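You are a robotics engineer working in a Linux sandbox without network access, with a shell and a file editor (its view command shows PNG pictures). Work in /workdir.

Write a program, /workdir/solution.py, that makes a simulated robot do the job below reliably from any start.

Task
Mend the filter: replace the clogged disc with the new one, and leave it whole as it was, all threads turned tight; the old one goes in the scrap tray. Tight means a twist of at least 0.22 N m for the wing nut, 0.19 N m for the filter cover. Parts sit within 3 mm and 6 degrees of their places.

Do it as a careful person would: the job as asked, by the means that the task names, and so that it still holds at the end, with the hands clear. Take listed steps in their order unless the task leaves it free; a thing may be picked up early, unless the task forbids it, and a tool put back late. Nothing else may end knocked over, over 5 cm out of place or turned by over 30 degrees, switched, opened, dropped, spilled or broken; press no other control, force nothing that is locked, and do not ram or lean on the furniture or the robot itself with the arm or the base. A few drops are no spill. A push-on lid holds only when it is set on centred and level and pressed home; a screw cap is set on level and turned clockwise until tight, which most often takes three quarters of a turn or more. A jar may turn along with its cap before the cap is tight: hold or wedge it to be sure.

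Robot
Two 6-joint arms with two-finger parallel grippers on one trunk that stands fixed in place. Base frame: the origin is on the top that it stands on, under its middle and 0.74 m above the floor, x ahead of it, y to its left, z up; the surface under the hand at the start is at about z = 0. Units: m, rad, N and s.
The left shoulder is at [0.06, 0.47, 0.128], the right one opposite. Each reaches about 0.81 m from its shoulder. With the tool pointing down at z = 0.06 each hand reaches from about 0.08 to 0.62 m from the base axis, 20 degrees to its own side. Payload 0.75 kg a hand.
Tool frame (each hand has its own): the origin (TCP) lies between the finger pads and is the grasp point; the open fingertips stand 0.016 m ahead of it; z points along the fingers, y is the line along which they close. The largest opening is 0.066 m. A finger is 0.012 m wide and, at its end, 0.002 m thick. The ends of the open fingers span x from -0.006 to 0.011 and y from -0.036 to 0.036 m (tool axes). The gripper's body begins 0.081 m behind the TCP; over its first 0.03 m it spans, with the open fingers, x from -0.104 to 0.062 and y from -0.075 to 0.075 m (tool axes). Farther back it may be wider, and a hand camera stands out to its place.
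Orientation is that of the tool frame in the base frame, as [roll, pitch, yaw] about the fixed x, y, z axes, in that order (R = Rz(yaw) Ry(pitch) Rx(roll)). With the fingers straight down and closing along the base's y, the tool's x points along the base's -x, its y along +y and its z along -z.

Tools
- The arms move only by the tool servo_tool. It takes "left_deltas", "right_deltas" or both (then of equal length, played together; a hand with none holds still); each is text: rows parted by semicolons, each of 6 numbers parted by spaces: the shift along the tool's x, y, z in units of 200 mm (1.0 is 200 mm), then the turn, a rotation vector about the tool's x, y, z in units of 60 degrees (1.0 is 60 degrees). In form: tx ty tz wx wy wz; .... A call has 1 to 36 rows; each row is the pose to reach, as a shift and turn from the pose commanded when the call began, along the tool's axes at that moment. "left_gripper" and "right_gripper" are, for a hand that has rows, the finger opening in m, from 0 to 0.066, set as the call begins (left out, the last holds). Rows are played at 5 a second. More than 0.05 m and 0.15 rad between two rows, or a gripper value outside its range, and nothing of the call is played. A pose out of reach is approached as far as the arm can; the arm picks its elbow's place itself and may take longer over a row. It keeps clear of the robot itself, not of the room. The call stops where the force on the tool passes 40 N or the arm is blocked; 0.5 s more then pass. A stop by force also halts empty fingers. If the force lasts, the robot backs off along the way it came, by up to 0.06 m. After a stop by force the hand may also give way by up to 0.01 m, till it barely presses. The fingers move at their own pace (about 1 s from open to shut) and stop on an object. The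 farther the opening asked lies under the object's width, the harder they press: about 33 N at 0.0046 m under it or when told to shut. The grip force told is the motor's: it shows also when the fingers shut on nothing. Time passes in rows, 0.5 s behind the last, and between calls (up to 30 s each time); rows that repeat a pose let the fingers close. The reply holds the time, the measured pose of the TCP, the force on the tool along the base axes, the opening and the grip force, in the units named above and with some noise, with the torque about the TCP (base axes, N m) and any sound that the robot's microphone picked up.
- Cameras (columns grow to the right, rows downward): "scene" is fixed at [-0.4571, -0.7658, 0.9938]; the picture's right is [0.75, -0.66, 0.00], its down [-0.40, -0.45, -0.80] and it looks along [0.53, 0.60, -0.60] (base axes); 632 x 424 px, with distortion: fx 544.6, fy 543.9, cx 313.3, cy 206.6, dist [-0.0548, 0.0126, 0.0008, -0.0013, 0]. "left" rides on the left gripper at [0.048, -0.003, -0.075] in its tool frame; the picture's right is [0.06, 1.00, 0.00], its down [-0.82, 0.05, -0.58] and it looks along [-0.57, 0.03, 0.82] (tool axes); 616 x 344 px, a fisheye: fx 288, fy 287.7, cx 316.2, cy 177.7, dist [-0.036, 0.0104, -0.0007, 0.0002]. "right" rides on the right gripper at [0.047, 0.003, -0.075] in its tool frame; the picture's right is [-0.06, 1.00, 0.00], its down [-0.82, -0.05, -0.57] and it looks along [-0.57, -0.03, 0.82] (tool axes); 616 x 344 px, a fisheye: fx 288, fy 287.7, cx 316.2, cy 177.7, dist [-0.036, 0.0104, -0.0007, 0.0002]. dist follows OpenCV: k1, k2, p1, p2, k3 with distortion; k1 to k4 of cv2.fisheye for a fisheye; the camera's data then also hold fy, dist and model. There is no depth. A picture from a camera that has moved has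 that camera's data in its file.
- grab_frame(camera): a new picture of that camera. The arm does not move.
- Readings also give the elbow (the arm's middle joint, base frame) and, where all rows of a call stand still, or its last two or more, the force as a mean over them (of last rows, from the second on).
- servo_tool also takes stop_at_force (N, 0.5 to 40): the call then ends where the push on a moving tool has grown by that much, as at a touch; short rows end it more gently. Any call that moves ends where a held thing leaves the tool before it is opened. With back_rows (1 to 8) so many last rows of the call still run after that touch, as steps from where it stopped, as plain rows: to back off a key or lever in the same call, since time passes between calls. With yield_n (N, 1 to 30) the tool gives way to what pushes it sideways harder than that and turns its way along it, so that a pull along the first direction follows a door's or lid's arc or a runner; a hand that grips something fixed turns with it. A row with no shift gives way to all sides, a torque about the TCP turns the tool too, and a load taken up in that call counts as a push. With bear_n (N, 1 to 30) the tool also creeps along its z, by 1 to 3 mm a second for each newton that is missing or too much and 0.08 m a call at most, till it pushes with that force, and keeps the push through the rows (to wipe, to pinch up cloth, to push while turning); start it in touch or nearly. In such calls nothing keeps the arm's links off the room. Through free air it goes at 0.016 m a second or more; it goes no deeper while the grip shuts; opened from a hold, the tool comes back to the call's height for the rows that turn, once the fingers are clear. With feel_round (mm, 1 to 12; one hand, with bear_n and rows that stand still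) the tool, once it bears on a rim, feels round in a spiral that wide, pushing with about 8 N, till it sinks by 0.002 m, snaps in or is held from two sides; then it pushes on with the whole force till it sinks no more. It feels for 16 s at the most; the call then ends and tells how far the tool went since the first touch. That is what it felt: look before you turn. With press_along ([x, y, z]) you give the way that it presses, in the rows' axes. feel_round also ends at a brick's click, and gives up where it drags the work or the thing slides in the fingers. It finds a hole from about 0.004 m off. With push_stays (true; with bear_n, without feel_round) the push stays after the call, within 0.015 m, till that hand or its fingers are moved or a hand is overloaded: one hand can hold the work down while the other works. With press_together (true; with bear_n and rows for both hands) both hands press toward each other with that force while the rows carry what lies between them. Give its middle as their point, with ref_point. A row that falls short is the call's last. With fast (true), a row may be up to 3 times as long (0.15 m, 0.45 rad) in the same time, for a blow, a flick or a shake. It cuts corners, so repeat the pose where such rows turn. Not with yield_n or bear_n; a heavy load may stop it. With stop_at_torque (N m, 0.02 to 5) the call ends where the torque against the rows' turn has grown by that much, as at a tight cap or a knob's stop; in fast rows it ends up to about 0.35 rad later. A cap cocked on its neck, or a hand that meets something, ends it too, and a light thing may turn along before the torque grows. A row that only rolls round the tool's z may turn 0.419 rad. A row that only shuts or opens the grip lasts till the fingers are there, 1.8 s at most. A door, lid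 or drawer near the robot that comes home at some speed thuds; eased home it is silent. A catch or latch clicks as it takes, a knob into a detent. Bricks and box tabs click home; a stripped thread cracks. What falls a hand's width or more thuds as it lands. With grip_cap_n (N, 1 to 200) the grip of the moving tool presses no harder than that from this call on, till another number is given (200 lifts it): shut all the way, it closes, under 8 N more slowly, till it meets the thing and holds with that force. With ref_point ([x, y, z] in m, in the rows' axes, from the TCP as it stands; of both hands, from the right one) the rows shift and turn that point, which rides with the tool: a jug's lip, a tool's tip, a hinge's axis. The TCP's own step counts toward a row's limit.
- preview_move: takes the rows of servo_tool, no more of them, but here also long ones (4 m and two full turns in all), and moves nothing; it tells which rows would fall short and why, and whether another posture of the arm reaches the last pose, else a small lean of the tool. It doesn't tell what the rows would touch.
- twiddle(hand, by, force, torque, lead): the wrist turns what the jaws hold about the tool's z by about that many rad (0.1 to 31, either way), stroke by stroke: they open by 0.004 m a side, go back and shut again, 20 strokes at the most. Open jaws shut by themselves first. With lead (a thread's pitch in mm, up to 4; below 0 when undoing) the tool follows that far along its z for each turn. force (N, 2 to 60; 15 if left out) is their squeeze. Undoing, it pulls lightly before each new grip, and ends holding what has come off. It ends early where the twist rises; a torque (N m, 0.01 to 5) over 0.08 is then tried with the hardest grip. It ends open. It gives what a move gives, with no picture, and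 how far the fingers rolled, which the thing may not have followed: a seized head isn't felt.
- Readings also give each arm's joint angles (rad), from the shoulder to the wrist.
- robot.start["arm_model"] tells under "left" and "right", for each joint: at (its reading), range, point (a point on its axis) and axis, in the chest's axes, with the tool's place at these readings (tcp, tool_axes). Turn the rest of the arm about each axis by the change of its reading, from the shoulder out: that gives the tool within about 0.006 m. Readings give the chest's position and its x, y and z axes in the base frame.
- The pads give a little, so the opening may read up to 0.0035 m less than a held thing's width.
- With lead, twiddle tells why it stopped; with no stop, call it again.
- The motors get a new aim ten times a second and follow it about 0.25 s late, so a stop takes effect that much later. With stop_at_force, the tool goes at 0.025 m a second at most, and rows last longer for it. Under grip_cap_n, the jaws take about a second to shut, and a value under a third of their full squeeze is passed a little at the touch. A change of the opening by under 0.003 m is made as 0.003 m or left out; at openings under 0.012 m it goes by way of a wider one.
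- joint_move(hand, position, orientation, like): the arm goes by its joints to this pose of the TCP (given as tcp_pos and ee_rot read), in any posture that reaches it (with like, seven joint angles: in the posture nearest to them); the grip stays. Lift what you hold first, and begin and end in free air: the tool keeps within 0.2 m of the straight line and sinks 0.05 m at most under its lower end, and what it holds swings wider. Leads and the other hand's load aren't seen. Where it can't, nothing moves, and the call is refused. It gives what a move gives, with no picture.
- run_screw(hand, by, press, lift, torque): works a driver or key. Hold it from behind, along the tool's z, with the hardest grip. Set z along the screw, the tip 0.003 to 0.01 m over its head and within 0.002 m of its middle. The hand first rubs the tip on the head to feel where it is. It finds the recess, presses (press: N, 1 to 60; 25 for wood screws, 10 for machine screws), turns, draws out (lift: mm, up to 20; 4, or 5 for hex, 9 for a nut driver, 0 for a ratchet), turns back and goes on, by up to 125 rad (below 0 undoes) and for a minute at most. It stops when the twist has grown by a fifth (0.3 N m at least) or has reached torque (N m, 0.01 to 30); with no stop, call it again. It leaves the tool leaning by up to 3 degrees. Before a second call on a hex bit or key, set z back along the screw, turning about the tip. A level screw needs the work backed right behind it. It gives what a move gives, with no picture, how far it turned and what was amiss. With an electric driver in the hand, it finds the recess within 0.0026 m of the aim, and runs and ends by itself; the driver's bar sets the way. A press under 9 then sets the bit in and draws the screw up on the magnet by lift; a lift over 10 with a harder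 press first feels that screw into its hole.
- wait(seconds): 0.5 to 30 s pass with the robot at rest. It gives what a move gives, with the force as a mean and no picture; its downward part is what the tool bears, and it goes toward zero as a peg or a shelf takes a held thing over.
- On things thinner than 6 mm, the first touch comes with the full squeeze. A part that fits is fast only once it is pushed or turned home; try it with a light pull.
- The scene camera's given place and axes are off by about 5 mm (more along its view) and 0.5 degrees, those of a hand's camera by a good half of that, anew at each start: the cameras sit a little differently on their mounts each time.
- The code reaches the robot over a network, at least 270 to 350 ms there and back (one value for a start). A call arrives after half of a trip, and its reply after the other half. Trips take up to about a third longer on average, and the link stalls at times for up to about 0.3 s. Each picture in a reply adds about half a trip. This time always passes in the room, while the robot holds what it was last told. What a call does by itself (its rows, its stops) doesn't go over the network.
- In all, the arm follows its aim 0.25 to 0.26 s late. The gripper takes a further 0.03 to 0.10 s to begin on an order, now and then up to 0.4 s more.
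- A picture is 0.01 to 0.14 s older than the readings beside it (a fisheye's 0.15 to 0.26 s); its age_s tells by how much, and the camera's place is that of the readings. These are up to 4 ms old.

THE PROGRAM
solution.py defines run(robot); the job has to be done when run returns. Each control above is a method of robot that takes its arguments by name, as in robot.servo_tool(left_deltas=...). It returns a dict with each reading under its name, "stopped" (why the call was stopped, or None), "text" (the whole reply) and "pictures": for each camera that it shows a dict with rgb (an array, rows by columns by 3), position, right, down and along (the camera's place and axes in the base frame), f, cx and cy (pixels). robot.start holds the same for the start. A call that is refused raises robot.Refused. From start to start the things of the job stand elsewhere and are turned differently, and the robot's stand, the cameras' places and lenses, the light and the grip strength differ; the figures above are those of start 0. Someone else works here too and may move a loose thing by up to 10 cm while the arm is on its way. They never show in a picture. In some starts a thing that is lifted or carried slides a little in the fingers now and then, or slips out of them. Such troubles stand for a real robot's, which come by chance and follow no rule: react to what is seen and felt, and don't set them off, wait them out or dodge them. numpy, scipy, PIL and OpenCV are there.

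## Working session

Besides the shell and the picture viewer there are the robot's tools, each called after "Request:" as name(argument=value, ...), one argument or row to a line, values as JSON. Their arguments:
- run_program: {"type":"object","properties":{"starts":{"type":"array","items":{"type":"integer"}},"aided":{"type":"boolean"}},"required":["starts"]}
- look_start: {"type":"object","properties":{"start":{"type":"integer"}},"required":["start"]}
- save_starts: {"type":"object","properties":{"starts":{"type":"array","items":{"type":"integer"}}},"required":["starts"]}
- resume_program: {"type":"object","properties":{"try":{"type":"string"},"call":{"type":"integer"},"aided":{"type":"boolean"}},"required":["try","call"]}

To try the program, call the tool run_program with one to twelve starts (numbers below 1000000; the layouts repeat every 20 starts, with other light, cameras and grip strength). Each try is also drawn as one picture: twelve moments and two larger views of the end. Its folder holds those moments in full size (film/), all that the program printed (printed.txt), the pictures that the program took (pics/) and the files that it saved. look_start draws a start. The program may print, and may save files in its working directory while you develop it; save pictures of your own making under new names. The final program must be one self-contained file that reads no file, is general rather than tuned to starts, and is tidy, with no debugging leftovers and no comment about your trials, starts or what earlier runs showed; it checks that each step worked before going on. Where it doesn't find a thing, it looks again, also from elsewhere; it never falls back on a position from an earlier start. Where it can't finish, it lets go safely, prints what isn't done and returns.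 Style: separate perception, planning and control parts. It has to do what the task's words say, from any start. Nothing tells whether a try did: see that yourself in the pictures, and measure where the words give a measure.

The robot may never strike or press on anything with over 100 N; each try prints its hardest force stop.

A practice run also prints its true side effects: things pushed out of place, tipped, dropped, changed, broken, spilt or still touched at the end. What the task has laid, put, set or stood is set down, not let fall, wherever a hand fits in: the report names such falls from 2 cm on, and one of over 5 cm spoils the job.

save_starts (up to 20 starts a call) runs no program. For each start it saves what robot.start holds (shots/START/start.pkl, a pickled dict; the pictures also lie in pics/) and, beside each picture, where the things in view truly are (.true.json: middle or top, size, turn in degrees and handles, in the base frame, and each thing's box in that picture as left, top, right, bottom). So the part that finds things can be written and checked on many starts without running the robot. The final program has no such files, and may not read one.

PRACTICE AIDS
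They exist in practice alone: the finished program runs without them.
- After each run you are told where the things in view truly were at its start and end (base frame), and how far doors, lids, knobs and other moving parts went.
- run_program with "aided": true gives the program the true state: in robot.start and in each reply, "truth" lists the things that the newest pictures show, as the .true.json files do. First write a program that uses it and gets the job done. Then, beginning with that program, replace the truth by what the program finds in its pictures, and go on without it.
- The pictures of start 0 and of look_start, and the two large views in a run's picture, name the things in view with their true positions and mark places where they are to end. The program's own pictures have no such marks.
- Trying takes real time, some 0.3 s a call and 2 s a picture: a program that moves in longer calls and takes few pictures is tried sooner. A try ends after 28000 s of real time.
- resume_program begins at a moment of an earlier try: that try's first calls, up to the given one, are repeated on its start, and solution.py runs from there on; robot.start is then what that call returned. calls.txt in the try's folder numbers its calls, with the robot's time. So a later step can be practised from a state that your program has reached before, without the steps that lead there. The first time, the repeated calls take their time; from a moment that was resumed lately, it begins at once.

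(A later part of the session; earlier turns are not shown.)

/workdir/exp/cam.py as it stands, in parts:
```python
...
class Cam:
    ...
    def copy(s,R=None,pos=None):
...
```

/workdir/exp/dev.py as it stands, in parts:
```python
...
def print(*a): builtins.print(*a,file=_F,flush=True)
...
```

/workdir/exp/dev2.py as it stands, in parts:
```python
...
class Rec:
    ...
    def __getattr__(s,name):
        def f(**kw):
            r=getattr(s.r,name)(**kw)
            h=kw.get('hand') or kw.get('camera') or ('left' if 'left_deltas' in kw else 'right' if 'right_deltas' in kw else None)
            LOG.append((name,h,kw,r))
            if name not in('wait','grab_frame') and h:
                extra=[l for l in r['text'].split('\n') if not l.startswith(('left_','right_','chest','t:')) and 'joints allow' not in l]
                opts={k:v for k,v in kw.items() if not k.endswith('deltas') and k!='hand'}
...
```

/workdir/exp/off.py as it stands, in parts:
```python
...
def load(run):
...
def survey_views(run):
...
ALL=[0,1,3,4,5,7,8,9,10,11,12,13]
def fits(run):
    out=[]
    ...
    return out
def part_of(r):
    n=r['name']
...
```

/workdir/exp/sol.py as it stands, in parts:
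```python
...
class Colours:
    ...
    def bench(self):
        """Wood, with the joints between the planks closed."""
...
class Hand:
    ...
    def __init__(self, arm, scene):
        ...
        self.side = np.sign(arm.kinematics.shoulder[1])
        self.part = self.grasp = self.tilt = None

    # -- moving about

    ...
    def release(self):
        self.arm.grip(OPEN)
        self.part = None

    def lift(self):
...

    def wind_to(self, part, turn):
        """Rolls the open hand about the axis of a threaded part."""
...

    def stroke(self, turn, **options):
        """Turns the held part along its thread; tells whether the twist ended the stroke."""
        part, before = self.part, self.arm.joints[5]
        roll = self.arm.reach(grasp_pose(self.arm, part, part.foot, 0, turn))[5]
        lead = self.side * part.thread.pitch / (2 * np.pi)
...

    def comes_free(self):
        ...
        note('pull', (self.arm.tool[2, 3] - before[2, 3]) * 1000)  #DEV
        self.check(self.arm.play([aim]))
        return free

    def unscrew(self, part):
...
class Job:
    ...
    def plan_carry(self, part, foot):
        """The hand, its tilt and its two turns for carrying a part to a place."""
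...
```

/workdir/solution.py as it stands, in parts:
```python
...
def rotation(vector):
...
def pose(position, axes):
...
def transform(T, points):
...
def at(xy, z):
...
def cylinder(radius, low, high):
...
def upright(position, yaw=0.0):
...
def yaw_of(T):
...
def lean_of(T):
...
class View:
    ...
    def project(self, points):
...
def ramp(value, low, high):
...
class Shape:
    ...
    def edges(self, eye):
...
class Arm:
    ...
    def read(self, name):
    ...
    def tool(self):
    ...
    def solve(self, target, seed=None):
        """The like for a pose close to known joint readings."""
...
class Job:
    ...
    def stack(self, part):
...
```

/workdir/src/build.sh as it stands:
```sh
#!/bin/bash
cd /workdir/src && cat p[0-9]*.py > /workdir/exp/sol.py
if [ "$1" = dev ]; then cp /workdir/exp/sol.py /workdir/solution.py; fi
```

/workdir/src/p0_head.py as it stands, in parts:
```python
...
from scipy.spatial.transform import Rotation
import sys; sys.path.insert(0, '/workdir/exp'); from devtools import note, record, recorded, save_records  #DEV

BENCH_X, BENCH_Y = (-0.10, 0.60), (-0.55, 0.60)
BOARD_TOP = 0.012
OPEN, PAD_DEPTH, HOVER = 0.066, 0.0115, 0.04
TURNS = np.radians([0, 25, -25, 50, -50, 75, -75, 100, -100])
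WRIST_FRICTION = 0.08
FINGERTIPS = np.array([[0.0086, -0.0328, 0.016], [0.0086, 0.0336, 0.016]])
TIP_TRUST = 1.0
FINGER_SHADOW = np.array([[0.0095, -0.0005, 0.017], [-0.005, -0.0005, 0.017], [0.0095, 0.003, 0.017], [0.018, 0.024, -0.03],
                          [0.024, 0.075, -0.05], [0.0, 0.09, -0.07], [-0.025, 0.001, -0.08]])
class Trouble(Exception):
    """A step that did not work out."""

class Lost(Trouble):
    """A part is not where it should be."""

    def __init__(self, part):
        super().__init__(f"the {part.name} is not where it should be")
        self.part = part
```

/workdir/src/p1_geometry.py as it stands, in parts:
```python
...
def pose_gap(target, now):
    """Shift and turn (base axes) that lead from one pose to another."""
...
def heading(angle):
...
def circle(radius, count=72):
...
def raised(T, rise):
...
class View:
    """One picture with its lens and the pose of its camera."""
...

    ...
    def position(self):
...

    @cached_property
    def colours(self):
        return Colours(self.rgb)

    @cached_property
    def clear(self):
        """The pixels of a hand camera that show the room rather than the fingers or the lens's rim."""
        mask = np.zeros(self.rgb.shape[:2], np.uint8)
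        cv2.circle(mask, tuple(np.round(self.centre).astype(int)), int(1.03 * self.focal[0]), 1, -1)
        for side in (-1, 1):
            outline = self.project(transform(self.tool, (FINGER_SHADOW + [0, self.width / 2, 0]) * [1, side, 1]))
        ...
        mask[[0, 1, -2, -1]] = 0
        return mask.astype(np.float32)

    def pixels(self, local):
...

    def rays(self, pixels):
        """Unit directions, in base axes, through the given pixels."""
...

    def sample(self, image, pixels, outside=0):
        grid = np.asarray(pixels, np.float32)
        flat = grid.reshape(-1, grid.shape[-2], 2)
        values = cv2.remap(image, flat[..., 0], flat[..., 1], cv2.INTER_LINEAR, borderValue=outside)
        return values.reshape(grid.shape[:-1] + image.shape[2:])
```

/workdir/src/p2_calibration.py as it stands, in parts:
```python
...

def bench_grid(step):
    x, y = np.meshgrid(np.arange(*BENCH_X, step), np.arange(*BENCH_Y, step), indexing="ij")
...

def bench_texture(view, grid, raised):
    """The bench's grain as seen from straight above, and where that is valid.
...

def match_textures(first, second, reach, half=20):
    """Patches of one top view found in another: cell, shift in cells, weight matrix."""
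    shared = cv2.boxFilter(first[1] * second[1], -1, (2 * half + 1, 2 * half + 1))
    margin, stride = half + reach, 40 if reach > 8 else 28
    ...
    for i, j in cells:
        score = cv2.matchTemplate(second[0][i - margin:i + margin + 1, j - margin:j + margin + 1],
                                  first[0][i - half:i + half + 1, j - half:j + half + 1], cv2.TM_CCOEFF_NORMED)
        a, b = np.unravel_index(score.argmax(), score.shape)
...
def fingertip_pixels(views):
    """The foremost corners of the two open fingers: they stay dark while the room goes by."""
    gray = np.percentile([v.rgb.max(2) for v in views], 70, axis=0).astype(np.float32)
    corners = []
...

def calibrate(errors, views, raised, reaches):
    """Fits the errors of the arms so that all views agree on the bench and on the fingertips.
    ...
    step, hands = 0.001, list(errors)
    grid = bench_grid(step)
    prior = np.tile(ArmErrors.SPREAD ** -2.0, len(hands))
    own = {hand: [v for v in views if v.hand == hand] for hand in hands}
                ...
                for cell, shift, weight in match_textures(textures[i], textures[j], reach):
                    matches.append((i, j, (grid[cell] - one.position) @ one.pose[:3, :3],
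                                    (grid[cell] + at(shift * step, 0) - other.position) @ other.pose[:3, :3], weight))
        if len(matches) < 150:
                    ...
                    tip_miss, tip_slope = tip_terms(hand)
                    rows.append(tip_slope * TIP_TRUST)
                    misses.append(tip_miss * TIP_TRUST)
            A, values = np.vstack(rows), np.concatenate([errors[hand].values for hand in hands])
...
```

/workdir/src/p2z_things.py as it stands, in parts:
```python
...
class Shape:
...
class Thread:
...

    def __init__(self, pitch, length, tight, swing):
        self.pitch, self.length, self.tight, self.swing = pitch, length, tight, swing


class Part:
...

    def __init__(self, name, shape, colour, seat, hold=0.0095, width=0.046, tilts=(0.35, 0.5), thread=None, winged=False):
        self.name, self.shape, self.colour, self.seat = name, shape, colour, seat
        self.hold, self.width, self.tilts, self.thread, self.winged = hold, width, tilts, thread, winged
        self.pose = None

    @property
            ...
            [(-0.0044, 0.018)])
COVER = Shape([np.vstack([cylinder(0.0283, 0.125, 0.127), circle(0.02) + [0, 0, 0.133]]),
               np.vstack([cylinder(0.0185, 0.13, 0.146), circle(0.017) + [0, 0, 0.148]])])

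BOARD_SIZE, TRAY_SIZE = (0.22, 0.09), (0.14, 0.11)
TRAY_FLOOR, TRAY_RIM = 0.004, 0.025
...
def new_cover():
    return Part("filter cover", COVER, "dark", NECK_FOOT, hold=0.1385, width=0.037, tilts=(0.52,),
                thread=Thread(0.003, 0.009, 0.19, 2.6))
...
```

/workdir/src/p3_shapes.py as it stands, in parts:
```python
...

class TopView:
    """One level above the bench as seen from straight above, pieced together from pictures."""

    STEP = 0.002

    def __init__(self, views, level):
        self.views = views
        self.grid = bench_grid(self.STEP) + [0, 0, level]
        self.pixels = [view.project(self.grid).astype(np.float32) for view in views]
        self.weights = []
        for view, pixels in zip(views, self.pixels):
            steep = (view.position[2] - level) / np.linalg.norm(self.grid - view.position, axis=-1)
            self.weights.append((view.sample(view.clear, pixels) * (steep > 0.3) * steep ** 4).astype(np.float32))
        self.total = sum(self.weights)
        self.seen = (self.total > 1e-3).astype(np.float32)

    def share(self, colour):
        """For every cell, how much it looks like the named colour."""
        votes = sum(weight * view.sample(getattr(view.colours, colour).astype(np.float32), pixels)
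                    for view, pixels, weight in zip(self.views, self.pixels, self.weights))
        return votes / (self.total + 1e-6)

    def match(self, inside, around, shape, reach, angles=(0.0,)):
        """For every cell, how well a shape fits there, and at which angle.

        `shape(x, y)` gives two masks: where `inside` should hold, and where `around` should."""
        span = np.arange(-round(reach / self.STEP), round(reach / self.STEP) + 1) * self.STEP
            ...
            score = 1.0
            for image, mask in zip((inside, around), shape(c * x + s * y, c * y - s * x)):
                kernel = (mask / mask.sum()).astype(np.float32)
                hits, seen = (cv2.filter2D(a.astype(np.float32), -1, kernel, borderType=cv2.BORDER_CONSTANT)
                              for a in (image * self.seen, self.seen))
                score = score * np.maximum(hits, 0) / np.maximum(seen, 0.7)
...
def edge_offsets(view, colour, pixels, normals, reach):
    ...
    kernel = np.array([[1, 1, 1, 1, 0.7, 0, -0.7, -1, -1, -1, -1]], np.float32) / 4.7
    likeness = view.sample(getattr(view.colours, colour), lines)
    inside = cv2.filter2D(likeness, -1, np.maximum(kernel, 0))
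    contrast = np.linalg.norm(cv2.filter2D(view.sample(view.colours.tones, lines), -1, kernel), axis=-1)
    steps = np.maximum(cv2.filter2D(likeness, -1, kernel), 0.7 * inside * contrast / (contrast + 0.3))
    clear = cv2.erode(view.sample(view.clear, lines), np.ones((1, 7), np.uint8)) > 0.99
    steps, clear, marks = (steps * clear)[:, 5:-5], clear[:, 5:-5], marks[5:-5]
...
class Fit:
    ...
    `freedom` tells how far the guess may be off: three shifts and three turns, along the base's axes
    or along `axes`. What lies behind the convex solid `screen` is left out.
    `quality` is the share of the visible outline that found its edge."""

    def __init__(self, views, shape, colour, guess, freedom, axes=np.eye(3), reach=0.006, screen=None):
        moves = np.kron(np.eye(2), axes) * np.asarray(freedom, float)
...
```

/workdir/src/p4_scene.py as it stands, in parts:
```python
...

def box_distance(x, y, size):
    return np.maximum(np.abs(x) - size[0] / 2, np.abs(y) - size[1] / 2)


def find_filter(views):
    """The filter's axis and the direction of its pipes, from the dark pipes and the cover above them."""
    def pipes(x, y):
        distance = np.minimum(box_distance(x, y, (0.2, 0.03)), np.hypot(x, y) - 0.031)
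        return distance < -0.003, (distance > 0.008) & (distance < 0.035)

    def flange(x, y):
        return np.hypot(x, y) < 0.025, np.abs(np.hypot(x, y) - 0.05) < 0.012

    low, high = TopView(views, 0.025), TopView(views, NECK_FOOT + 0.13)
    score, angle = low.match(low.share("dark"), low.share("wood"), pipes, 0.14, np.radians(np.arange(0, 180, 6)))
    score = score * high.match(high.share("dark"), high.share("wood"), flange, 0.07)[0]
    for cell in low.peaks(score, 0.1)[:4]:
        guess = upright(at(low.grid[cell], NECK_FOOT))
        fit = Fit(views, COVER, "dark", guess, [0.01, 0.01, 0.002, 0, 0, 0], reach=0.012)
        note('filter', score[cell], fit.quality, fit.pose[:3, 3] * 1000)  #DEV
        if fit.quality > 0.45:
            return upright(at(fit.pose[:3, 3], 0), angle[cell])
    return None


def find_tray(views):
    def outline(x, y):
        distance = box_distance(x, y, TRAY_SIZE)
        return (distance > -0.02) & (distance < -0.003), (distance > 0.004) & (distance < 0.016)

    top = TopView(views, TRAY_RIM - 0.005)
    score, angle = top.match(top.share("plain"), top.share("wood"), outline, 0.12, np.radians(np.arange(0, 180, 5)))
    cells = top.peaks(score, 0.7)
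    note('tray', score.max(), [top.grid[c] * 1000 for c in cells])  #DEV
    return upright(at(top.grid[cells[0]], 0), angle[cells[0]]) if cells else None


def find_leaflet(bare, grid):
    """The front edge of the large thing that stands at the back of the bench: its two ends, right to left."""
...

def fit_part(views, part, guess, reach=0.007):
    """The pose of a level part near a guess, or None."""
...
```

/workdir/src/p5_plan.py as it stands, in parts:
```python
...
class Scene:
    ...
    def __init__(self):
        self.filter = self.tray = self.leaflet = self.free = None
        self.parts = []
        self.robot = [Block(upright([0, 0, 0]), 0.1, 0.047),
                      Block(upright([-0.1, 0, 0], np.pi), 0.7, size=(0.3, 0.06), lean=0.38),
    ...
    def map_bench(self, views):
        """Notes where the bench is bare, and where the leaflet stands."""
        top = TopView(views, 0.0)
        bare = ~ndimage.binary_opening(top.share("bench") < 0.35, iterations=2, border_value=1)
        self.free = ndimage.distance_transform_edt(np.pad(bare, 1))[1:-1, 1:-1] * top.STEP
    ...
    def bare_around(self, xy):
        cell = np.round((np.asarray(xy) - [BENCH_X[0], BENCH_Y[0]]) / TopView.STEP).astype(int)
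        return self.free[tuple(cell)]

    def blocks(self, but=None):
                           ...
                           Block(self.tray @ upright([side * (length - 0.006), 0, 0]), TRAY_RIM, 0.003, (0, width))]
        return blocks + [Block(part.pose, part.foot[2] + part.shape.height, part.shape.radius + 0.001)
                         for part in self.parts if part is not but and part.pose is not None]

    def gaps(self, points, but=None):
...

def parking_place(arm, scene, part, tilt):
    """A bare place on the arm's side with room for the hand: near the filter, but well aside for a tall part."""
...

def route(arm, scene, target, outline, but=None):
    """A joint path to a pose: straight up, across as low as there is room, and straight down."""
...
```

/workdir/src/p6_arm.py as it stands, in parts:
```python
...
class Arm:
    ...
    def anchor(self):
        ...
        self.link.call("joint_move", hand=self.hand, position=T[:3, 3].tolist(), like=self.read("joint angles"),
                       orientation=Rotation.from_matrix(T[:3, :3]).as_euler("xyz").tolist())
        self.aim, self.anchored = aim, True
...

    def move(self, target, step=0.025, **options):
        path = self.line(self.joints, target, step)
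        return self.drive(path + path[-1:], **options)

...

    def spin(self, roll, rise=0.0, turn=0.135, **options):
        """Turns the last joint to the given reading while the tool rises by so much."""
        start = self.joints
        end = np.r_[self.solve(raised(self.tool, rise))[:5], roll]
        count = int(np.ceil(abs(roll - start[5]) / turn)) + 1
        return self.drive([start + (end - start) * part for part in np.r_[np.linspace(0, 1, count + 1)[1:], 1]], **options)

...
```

View /workdir/tmp/m.png

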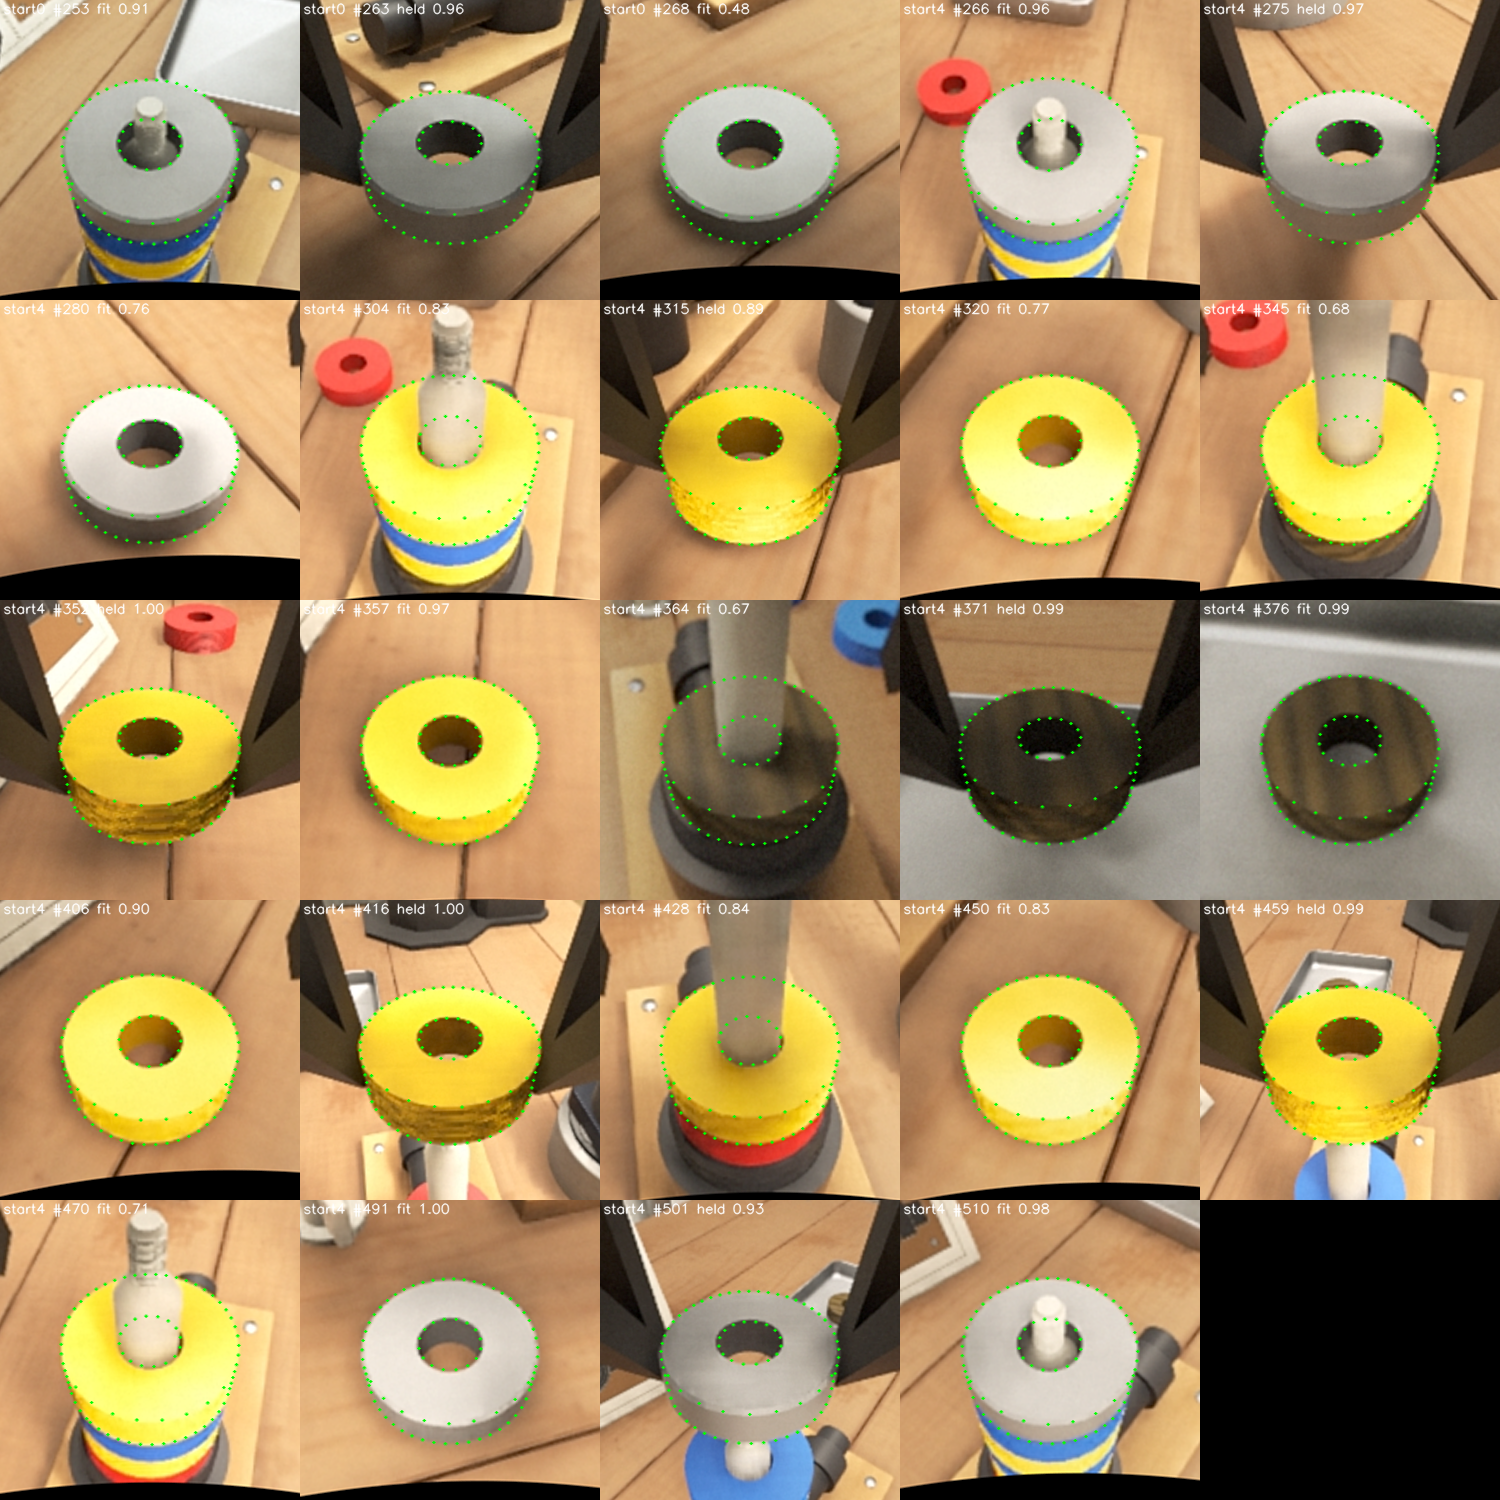

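```bash
cd /workdir/runs; ls -l --time-style=full-iso 014_*/solution.py 014_*/fits.pkl 014_*/film.png | cut -c24-; head -5 014_start4/calls.txt; tail -2 014_start4/calls.txt | cut -c1-150; du -sh 014_start4/*; df -h /workdir | tail -1
cd /workdir/src; python - <<'E'
s=open('p3_shapes.py').read()
a=s.index('    def __init__(self, views, shape, colour')
s=s[:a]+'''    BLEED = 0.8

    def __init__(self, views, shape, colour, guess, freedom, axes=np.eye(3), reach=0.006, screen=None):
        moves = np.kron(np.eye(2), axes) * np.asarray(freedom, float)
        middle = np.mean([solid.mean(0) for solid in shape.solids], 0)
        values = np.zeros(7)

        def pose_of(values):
            change = moves @ values[:6]
            turned = rotation(change[3:]) @ guess[:3, :3]
            return pose(transform(guess, middle) + change[:3] - turned @ middle, turned)

        for narrow in (1, 1, 0.6, 0.6, 0.35, 0.35, 0.2, 0.2, 0.2):
            self.pose = pose_of(values)
            rows, misses, weights, hits, visible, total = [], [], [], 0, 0, 0
            for view in views:
                points, directions = shape.edges(transform(np.linalg.inv(self.pose), view.position))
                pixels = view.project(transform(self.pose, points))
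                along = view.project(transform(self.pose, points + 1e-4 * directions)) - pixels
                normals = along[:, ::-1] * [1, -1] / (np.linalg.norm(along, axis=1, keepdims=True) + 1e-9)
                scale = view.focal[0] / np.linalg.norm(transform(self.pose, middle) - view.position)
                window = max(2, round(reach * narrow * scale))
                offset, step, clear = edge_offsets(view, colour, pixels + normals * self.BLEED * values[6], normals, window)
                if screen is not None:
                    sides = spatial.ConvexHull(view.project(screen)).equations
                    clear &= (pixels @ sides[:, :2].T + sides[:, 2]).max(1) > 2
                moved = [view.project(transform(pose_of(values + 1e-3 * unit), points)) for unit in np.eye(7)[:6]]
                slopes = [((m - pixels) * normals).sum(1) / 1e-3 for m in moved]
                rows.append(np.stack(slopes + [np.full(len(points), self.BLEED)], 1))
                misses.append(offset)
                weights.append(clear * ramp(step, 0.15, 0.5) / (1 + (offset / (0.4 * window)) ** 2))
                hits += (clear & (step > 0.25) & (np.abs(offset) < 1 + 0.0004 * scale)).sum()
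                visible, total = visible + clear.sum(), total + len(points)
            A, miss, weight = np.vstack(rows), np.concatenate(misses), 0.3 * np.concatenate(weights)
            values += np.linalg.solve(A.T * weight @ A + np.eye(7), A.T @ (weight * miss) - values)
        self.pose = pose_of(values)
        self.quality = hits / max(visible, 0.5 * total / len(views))


'''
s=s.replace('''or along `axes`. What lies behind''','''or along `axes`. A seventh value takes up by how much the colour bleeds over its edges.
    What lies behind''')
open('p3_shapes.py','w').write(s)
E
./build.sh; cd ../exp; cat > t.py <<'E'
from off import *
import collections
R=fits('014_*'); S=collections.defaultdict(list)
for bleed in (1e-3,0.8):
  Fit.BLEED=bleed
  for r in R:
    p=part_of(r); v=r['views'][0]
    g=r['guess']
    on=r['kind']=='fit' and g[2,3]>0.05 and not p.thread
    scr=cylinder(0.008,g[2,3]+p.shape.height+0.002,0.166)+at(g[:3,3],0) if on else None
    if r['kind']=='held': f=Fit([v],p.shape,p.colour,g,[0.003,0.0005,0.003,0.005,0.08,0.02],v.tool[:3,:3],reach=.005)
    else: f=Fit([v],p.shape,p.colour,upright(g[:3,3],yaw_of(r['pose'])),[0.007,0.007,0.003,0,0,0.1*p.winged],reach=.005,screen=scr)
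    if f.quality<.4: continue
    c=f.pose[:3,3]+f.pose[:3,2]*p.shape.height/2
    t=min((t for t in r['truth'] if 'centre' in t),key=lambda t:np.linalg.norm(c-t['centre']))
    S[p.name,r['kind'],bleed].append([(c-t['centre'])[2]*1000,np.degrees(lean_of(f.pose)),f.quality])
for k in sorted(S): print(k,len(S[k]),np.mean(S[k],0),np.std(S[k],0),np.min(S[k],0)[2].round(2))
E
python t.py | cut -c1-150
```

```text
t  1466229 1970-01-01 00:00:00.000000000 +0000 014_start0/film.png
t  6388458 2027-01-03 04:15:36.575530205 +0000 014_start0/fits.pkl
t    70667 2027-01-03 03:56:46.706460253 +0000 014_start0/solution.py
t  1498164 1970-01-01 00:00:00.000000000 +0000 014_start10/film.png
t 16606694 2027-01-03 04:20:19.183517513 +0000 014_start10/fits.pkl
t    70667 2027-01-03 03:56:47.374776474 +0000 014_start10/solution.py
t  1704598 1970-01-01 00:00:00.000000000 +0000 014_start4/film.png
t 30660218 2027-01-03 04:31:24.011487657 +0000 014_start4/fits.pkl
t    70667 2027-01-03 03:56:46.711266716 +0000 014_start4/solution.py
1 1.0 s joint_move
2 4.1 s servo_tool
3 5.2 s joint_move
4 8.9 s servo_tool
5 12.3 s servo_tool
628 1324.2 s servo_tool
629 1326.6 s servo_tool
16K	014_start4/calls.txt
3.7M	014_start4/film
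1.7M	014_start4/film.png
30M	014_start4/fits.pkl
48M	014_start4/log.pkl
24M	014_start4/pics
4.0K	014_start4/printed.txt
72K	014_start4/solution.py
68K	014_start4/trace.txt
/dev/vda        252G  2.2G   79G   3% /
('blue disc', 'fit', 0.001) 12 [-1.41  0.    0.98] [0.64 0.   0.02] 0.92
('blue disc', 'fit', 0.8) 12 [-0.55  0.    0.98] [0.79 0.   0.02] 0.92
('blue disc', 'held', 0.001) 6 [-0.95  0.83  0.97] [0.56 0.29 0.01] 0.96
('blue disc', 'held', 0.8) 6 [-0.65  0.97  0.97] [0.6  0.29 0.01] 0.96
('clogged disc', 'fit', 0.001) 4 [-0.34  0.    0.98] [0.42 0.   0.01] 0.97
('clogged disc', 'fit', 0.8) 4 [0.25 0.   0.98] [0.36 0.   0.01] 0.97
('clogged disc', 'held', 0.001) 2 [-0.41  1.02  0.98] [0.19 0.11 0.  ] 0.98
('clogged disc', 'held', 0.8) 2 [-0.01  1.1   0.98] [0.1  0.16 0.  ] 0.98
('filter cover', 'fit', 0.001) 10 [1.28 0.   0.98] [0.77 0.   0.02] 0.96
('filter cover', 'fit', 0.8) 10 [1.08 0.   0.98] [0.61 0.   0.02] 0.96
('filter cover', 'held', 0.001) 4 [0.95 2.43 0.99] [0.81 0.85 0.01] 0.97
('filter cover', 'held', 0.8) 4 [1.07 2.44 0.99] [0.76 0.84 0.01] 0.97
('new disc', 'fit', 0.001) 2 [1.53 0.   0.98] [0.47 0.   0.02] 0.95
('new disc', 'fit', 0.8) 2 [0.93 0.   0.97] [0.22 0.   0.03] 0.94
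('new disc', 'held', 0.001) 1 [0.55 1.07 1.  ] [0. 0. 0.] 1.0
('new disc', 'held', 0.8) 1 [1.04 1.03 1.  ] [0. 0. 0.] 1.0
('pressure ring', 'fit', 0.001) 8 [-0.48  0.    0.96] [0.57 0.   0.03] 0.91
('pressure ring', 'fit', 0.8) 8 [-0.18  0.    0.96] [0.53 0.   0.03] 0.91
('pressure ring', 'held', 0.001) 4 [-1.29  1.58  0.89] [0.87 0.66 0.13] 0.67
('pressure ring', 'held', 0.8) 4 [-0.93  1.6   0.89] [0.62 0.48 0.13] 0.67
('wing nut', 'fit', 0.001) 8 [1.04 0.   0.92] [0.5  0.   0.05] 0.86
('wing nut', 'fit', 0.8) 8 [-0.63  0.    0.9 ] [1.38 0.   0.05] 0.82
('wing nut', 'held', 0.001) 4 [-1.19  0.59  0.9 ] [0.34 0.17 0.07] 0.78
('wing nut', 'held', 0.8) 4 [-1.82  1.78  0.93] [0.32 0.42 0.03] 0.89
('yellow disc', 'fit', 0.001) 12 [1.25 0.   0.96] [0.82 0.   0.04] 0.86
('yellow disc', 'fit', 0.8) 12 [1.06 0.   0.95] [0.57 0.   0.04] 0.86
('yellow disc', 'held', 0.001) 6 [0.3  0.86 1.  ] [0.54 0.33 0.  ] 0.99
('yellow disc', 'held', 0.8) 6 [0.76 0.89 1.  ] [0.54 0.42 0.01] 0.98
```

```bash
cd /workdir/runs; ls -l --time-style=full-iso 013_start0/solution.py 013_start*/log.pkl 012_start15/{solution.py,log.pkl} | awk '{print $7,$9}'; ls -l --time-style=full-iso 014_start4/pics/*.png | awk '{print $7,$9}' | sed -n '1p;11p;22,27p;40p;60p;70,90p' | tr '\n' ' '; grep -n 'grab' 014_start4/calls.txt | sed -n '1p;11p;22,27p;40p;60p;70,90p' | tr '\n' ' '; nproc; top -bn1 | head -12
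```

```text
02:12:11.379862764 012_start15/log.pkl
02:04:44.377767896 012_start15/solution.py
02:41:10.235784674 013_start0/log.pkl
02:38:30.265733423 013_start0/solution.py
02:41:45.959783070 013_start1/log.pkl
02:41:43.835783165 013_start10/log.pkl
02:41:50.531782864 013_start11/log.pkl
02:41:17.395784353 013_start12/log.pkl
02:41:15.051784458 013_start13/log.pkl
02:41:06.483784843 013_start3/log.pkl
02:41:55.867782625 013_start4/log.pkl
02:41:33.259783640 013_start5/log.pkl
02:41:38.115783422 013_start7/log.pkl
02:41:25.187784003 013_start8/log.pkl
02:41:32.527783673 013_start9/log.pkl
00:00:00.000000000 014_start4/pics/000_left.png 00:00:00.000000000 014_start4/pics/037_left.png 00:00:00.000000000 014_start4/pics/082_right.png 00:00:00.000000000 014_start4/pics/086_right.png 00:00:00.000000000 014_start4/pics/090_right.png 00:00:00.000000000 014_start4/pics/093_right.png 00:00:00.000000000 014_start4/pics/100_left.png 00:00:00.000000000 014_start4/pics/154_left.png 00:00:00.000000000 014_start4/pics/347_left.png 00:00:00.000000000 014_start4/pics/467_left.png 00:00:00.000000000 014_start4/pics/541_left.png 00:00:00.000000000 014_start4/pics/545_left.png 00:00:00.000000000 014_start4/pics/555_left.png 00:00:00.000000000 014_start4/pics/564_left.png 00:00:00.000000000 014_start4/pics/567_left.png 00:00:00.000000000 014_start4/pics/577_left.png 00:00:00.000000000 014_start4/pics/669_left.png 00:00:00.000000000 014_start4/pics/673_left.png 00:00:00.000000000 014_start4/pics/681_left.png 7:7 14.1 s grab_frame 37:37 75.8 s grab_frame 71:71 147.2 s grab_frame 76:76 190.3 s grab_frame 123:123 297.4 s grab_frame 131:131 314.2 s grab_frame 136:136 321.2 s grab_frame 139:139 327.8 s grab_frame 320:320 686.0 s grab_frame 438:438 904.8 s grab_frame 510:510 1021.7 s grab_frame 513:513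 1027.6 s grab_frame 522:522 1045.2 s grab_frame 610:610 1291.9 s grab_frame 614:614 1300.2 s grab_frame 622:622 1315.5 s grab_frame 2
top - 05:26:46 up  7:25,  0 users,  load average: 0.18, 0.08, 0.02
Tasks: 80 total, 1 running, 79 sleep, 0 d-sleep, 0 stopped, 0 zombie
%Cpu(s):  0.0 us,  0.0 sy,  0.0 ni, 97.6 id,  2.4 wa,  0.0 hi,  0.0 si,  0.0 st 
MiB Mem :   3984.7 total,   3498.7 free,    367.2 used,    340.3 buff/cache     
MiB Swap:      0.0 total,      0.0 free,      0.0 used.   3617.5 avail Mem 

  PID USER      PR  NI    VIRT    RES    SHR S  %CPU  %MEM     TIME+ COMMAND
    1 root      10 -10   65396  13308  10140 S   0.0   0.3   1:17.91 process_a+
    2 root      20   0       0      0      0 S   0.0   0.0   0:00.00 kthreadd
    3 root      20   0       0      0      0 S   0.0   0.0   0:00.00 pool_work+
    4 root       0 -20       0      0      0 I   0.0   0.0   0:00.00 kworker/R+
    5 root       0 -20       0      0      0 I   0.0   0.0   0:00.00 kworker/R+
```

```bash
cd /workdir/src; cat > p1z_colours.py <<'E'
# ----------------------------------------------------------------------------
# Perception: colours
# ----------------------------------------------------------------------------

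def ramp(value, low, high):
    return np.clip((value - low) / (high - low), 0, 1)


def tints_of(rgb):
    """Warmth, goldenness and lightness of every pixel, judged against the wood of the bench."""
    r, g, b = np.moveaxis(np.log(cv2.GaussianBlur(rgb.astype(np.float32), (0, 0), 0.7) + 4), -1, 0)
    tints = np.dstack([r - g, g - b, g])
    wood = (r - g > 0.13) & (r - g < 0.55) & (g - b > 0.12) & (g - b < 0.65) & (r > np.log(70))
    seen = np.median(tints[wood], axis=0) if wood.mean() > 0.03 else np.r_[WOOD_TINT, np.log(140)]
    return tints - np.r_[0.7 * (seen[:2] - WOOD_TINT), seen[2]].astype(np.float32)


class Colours:
    """How much some tints look like each of the colours that matter, from 0 to 1."""

    def __init__(self, tints):
        self.warm, self.gold, self.light = np.moveaxis(tints, -1, 0)

    @property
    def tones(self):
        """Three channels in which steps of equal size are about equally easy to see."""
        weight = ramp(self.light, -2.5, -1.0)
        return np.stack([self.light, 2.5 * weight * (self.warm + self.gold), 1.5 * weight * (self.warm - self.gold)], -1)

    @property
    def wood(self):
        return ((self.warm + self.gold > 0.33) & (self.warm > 0.11) & (self.warm - self.gold < 0.3)
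                & (self.gold < 0.8) & (self.light > -1.2)).astype(np.float32)

    @property
    def red(self):
        return ramp(self.warm - self.gold, 0.15, 0.6)

    @property
    def yellow(self):
        return ramp(self.gold - self.warm, 0.35, 0.75)

    @property
    def blue(self):
        return ramp(-self.warm - self.gold, 0.3, 0.9)

    @property
    def plain(self):
        return ramp(self.warm + self.gold, 0.5, 0.2) * (1 - self.blue)

    @property
    def pale(self):
        return self.plain * ramp(self.light, -1.2, -0.7)

    @property
    def dark(self):
        return np.maximum(self.plain * ramp(self.light, 0.1, -0.3), ramp(self.light, -0.9, -1.4))

    @property
    def dull(self):
        return ramp(self.light, 0.1, -0.4) * (1 - np.maximum(self.yellow, self.blue)) * (1 - self.red)


E
python - <<'E'
def sub(f,*pairs):
    s=open(f).read()
    for a,b in pairs:
        assert a in s,(f,a)
        s=s.replace(a,b)
    open(f,'w').write(s)
def between(f,a,b,new):
    s=open(f).read(); i=s.index(a); j=s.index(b,i) if b else len(s)
    open(f,'w').write(s[:i]+new+s[j:])
sub('p0_head.py',("WRIST_FRICTION = 0.08\n","WRIST_FRICTION = 0.08\nWOOD_TINT = np.log([1.31, 1.40])\n"))
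sub('p1_geometry.py',('''    @cached_property
    def colours(self):
        return Colours(self.rgb)
''','''    @cached_property
    def tints(self):
        return tints_of(self.rgb)

    def colours(self, pixels):
        return Colours(self.sample(self.tints, pixels))

    def sees(self, pixels):
        return self.sample(self.clear, pixels) > 250
'''),("int(1.03 * self.focal[0]), 1, -1)","int(1.03 * self.focal[0]), 255, -1)"),("        return mask.astype(np.float32)\n","        return mask\n"),
('''    def sample(self, image, pixels, outside=0):
        grid = np.asarray(pixels, np.float32)
        flat = grid.reshape(-1, grid.shape[-2], 2)
        values = cv2.remap(image, flat[..., 0], flat[..., 1], cv2.INTER_LINEAR, borderValue=outside)
''','''    @staticmethod
    def sample(image, pixels):
        grid = np.asarray(pixels, np.float32)
        values = cv2.remap(image, grid.reshape(-1, grid.shape[-2], 2), None, cv2.INTER_LINEAR)
'''))
between('p1_geometry.py','    def rays(self, pixels):','    @staticmethod','')
between('p2_calibration.py','def bench_grid','def match_textures','''def bench_grid(step, level=0.0):
    """The middles of the square cells that cover the bench."""
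    x, y = np.meshgrid(*(np.arange(low + step / 2, high, step) for low, high in (BENCH_X, BENCH_Y)), indexing="ij")
    return np.stack([x, y, 0 * x + level], -1)


def refined(coarse, factor):
    return cv2.resize(coarse.astype(np.float32), None, fx=factor, fy=factor, interpolation=cv2.INTER_LINEAR)


def bench_texture(view, board):
    """The bench's grain as seen from straight above, in cells of a millimetre, and where that is valid."""
    grid = bench_grid(0.005)
    rays, height = grid - view.position, view.position[2]
    usable = (rays ** 2).sum(-1) < 0.003 * height * view.focal[0]
    if board is not None:
        usable &= np.minimum(board.distance(grid), board.distance(grid - rays * BOARD_TOP / height)) > 0.015
    wood = cv2.morphologyEx(cv2.medianBlur(Colours(view.tints).wood.astype(np.uint8), 3), cv2.MORPH_CLOSE, np.ones((4, 4)))
    pixels = refined(view.project(grid), 5)
    valid = (view.sample(cv2.erode(wood, np.ones((7, 7)), borderValue=0), pixels) > 0) & (refined(usable, 5) > 0.5)
    gray = view.sample(np.log(view.rgb[..., :2].mean(2, dtype=np.float32) + 8), pixels)
    weight = valid.astype(np.float32)

    def blur(sigma):
        return cv2.GaussianBlur(gray * weight, (0, 0), sigma) / (cv2.GaussianBlur(weight, (0, 0), sigma) + 1e-6)

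    return np.round(127 * np.tanh((blur(1) - blur(5)) * weight / 0.03)).astype(np.int8), valid


''')
sub('p2_calibration.py',("cv2.boxFilter(first[1] * second[1], -1,","cv2.boxFilter((first[1] & second[1]).view(np.uint8), cv2.CV_32F,"),
('''        score = cv2.matchTemplate(second[0][i - margin:i + margin + 1, j - margin:j + margin + 1],
                                  first[0][i - half:i + half + 1, j - half:j + half + 1], cv2.TM_CCOEFF_NORMED)''',
'''        area, patch = (texture[i - size:i + size + 1, j - size:j + size + 1].astype(np.float32)
                       for texture, size in ((second[0], margin), (first[0], half)))
        score = cv2.matchTemplate(area, patch, cv2.TM_CCOEFF_NORMED)'''),
("def calibrate(errors, views, raised, reaches):","def calibrate(errors, views, board, reaches):"),
("    grid = bench_grid(step)\n    prior","    corner = np.array([BENCH_X[0], BENCH_Y[0]]) + step / 2\n    prior"),
("bench_texture(view, grid, raised)","bench_texture(view, board)"),
('''                    matches.append((i, j, (grid[cell] - one.position) @ one.pose[:3, :3],
                                    (grid[cell] + at(shift * step, 0) - other.position) @ other.pose[:3, :3], weight))''',
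'''                    here, there = (at(corner + step * np.add(cell, offset), 0) for offset in (0, shift))
                    matches.append((i, j, (here - one.position) @ one.pose[:3, :3],
                                    (there - other.position) @ other.pose[:3, :3], weight))'''),
("    gray = np.percentile([v.rgb.max(2) for v in views], 70, axis=0).astype(np.float32)","    gray = np.percentile([v.rgb.max(2) for v in views], 70, axis=0).astype(np.float32)"),
("rows.append(tip_slope * TIP_TRUST)","rows.append(tip_slope)"),("misses.append(tip_miss * TIP_TRUST)","misses.append(tip_miss)"))
sub('p0_head.py',("TIP_TRUST = 1.0\n",""))
between('p3_shapes.py','class TopView','    def match(','''class TopView:
    """One level above the bench as seen from straight above, pieced together from pictures.

    `share` tells for each of the named colours how much every cell looks like it."""

    STEP = 0.002

    def __init__(self, views, level, *names):
        self.grid, coarse = bench_grid(self.STEP, level), bench_grid(5 * self.STEP, level)
        total, votes = 0, dict.fromkeys(names, 0)
        for view in views:
            pixels = refined(view.project(coarse), 5)
            steep = refined((view.position[2] - level) / np.linalg.norm(coarse - view.position, axis=-1), 5)
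            weight, colours = view.sees(pixels) * (steep > 0.3) * steep ** 4, view.colours(pixels)
            total = total + weight
            votes = {name: votes[name] + weight * getattr(colours, name) for name in names}
        self.share = {name: votes[name] / (total + 1e-6) for name in names}
        self.seen = (total > 1e-3).astype(np.float32)

''')
sub('p3_shapes.py',('''        `shape(x, y)` gives two masks: where `inside` should hold, and where `around` should."""''','''        `shape(x, y)` gives two masks: where the colour `inside` should be, and where the colour `around`."""'''),
("for image, mask in zip((inside, around), shape(","for name, mask in zip((inside, around), shape("),("(image * self.seen, self.seen)","(self.share[name] * self.seen, self.seen)"),
('''    likeness = view.sample(getattr(view.colours, colour), lines)
''','''    colours = view.colours(lines)
    likeness = getattr(colours, colour)
'''),("view.sample(view.colours.tones, lines)","colours.tones"),
("cv2.erode(view.sample(view.clear, lines), np.ones((1, 7), np.uint8)) > 0.99","cv2.erode(view.sees(lines).view(np.uint8), np.ones((1, 7))) > 0"))

sub('p2z_things.py',('''COVER = Shape([np.vstack([cylinder(0.0283, 0.125, 0.127), circle(0.02) + [0, 0, 0.133]]),
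               np.vstack([cylinder(0.0185, 0.13, 0.146), circle(0.017) + [0, 0, 0.148]])])
''','''COVER = Shape([np.vstack([cylinder(0.0283, 0.125, 0.127), circle(0.02) + [0, 0, 0.133]]),
               np.vstack([cylinder(0.0185, 0.13, 0.146), circle(0.017) + [0, 0, 0.148]])])
WHOLE_COVER = Shape(COVER.solids + [cylinder(0.0297, 0, 0.014)])
'''),("tilts=(0.52,)","tilts=(0.4,)"),("        self.pose = None\n","        self.pose, self.done = None, False\n"))

between('p4_scene.py','def box_distance','def find_leaflet','''def box_distance(x, y, size):
    return np.maximum(np.abs(x) - size[0] / 2, np.abs(y) - size[1] / 2)


def find_filter(views):
    """The filter's axis and the direction of its pipes, from the dark pipes and the cover above them."""
    def pipes(x, y):
        distance = np.minimum(box_distance(x, y, (0.2, 0.03)), np.hypot(x, y) - 0.031)
        return distance < -0.003, (distance > 0.008) & (distance < 0.035)

    def flange(x, y):
        return np.hypot(x, y) < 0.025, np.abs(np.hypot(x, y) - 0.05) < 0.012

    low, high = (TopView(views, level, "dark", "wood") for level in (0.025, NECK_FOOT + 0.13))
    score, angle = low.match("dark", "wood", pipes, 0.14, np.radians(np.arange(0, 180, 6)))
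    score = score * high.match("dark", "wood", flange, 0.07)[0]
    for cell in low.peaks(score, 0.1)[:4]:
        guess = upright(at(low.grid[cell], NECK_FOOT))
        fit = Fit(views, COVER, "dark", guess, [0.01, 0.01, 0.002, 0, 0, 0], reach=0.012)
        note('filter', score[cell], fit.quality, fit.pose[:3, 3] * 1000)  #DEV
        if fit.quality > 0.55:
            return upright(at(fit.pose[:3, 3], 0), angle[cell])
    raise Trouble("the filter is not to be seen")


def find_tray(views):
    def outline(x, y):
        distance = box_distance(x, y, TRAY_SIZE)
        return (distance > -0.02) & (distance < -0.003), (distance > 0.004) & (distance < 0.016)

    top = TopView(views, TRAY_RIM - 0.005, "plain", "wood")
    score, angle = top.match("plain", "wood", outline, 0.12, np.radians(np.arange(0, 180, 5)))
    cells = top.peaks(score, 0.68)
    note('tray', score.max(), [top.grid[c] * 1000 for c in cells])  #DEV
    return upright(at(top.grid[cells[0]], 0), angle[cells[0]]) if cells else None


''')
between('p4_scene.py','def fit_part',None,'''def spindle_above(part, guess):
    """The piece of the spindle that stands out of a disc or of the ring, and hides some of it."""
    if part.thread or guess[2, 3] < NECK_FOOT:
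        return None
    return cylinder(0.008, guess[2, 3] + part.shape.height + 0.002, SPINDLE_TOP) + at(guess[:3, 3], 0)


def fit_level(views, part, guess, slack=0.0005):
    """The best fit of a part that stands level near a guess; its height may be off by `slack`."""
    freedom = [0.007, 0.007, slack, 0, 0, 0.3 * part.winged]
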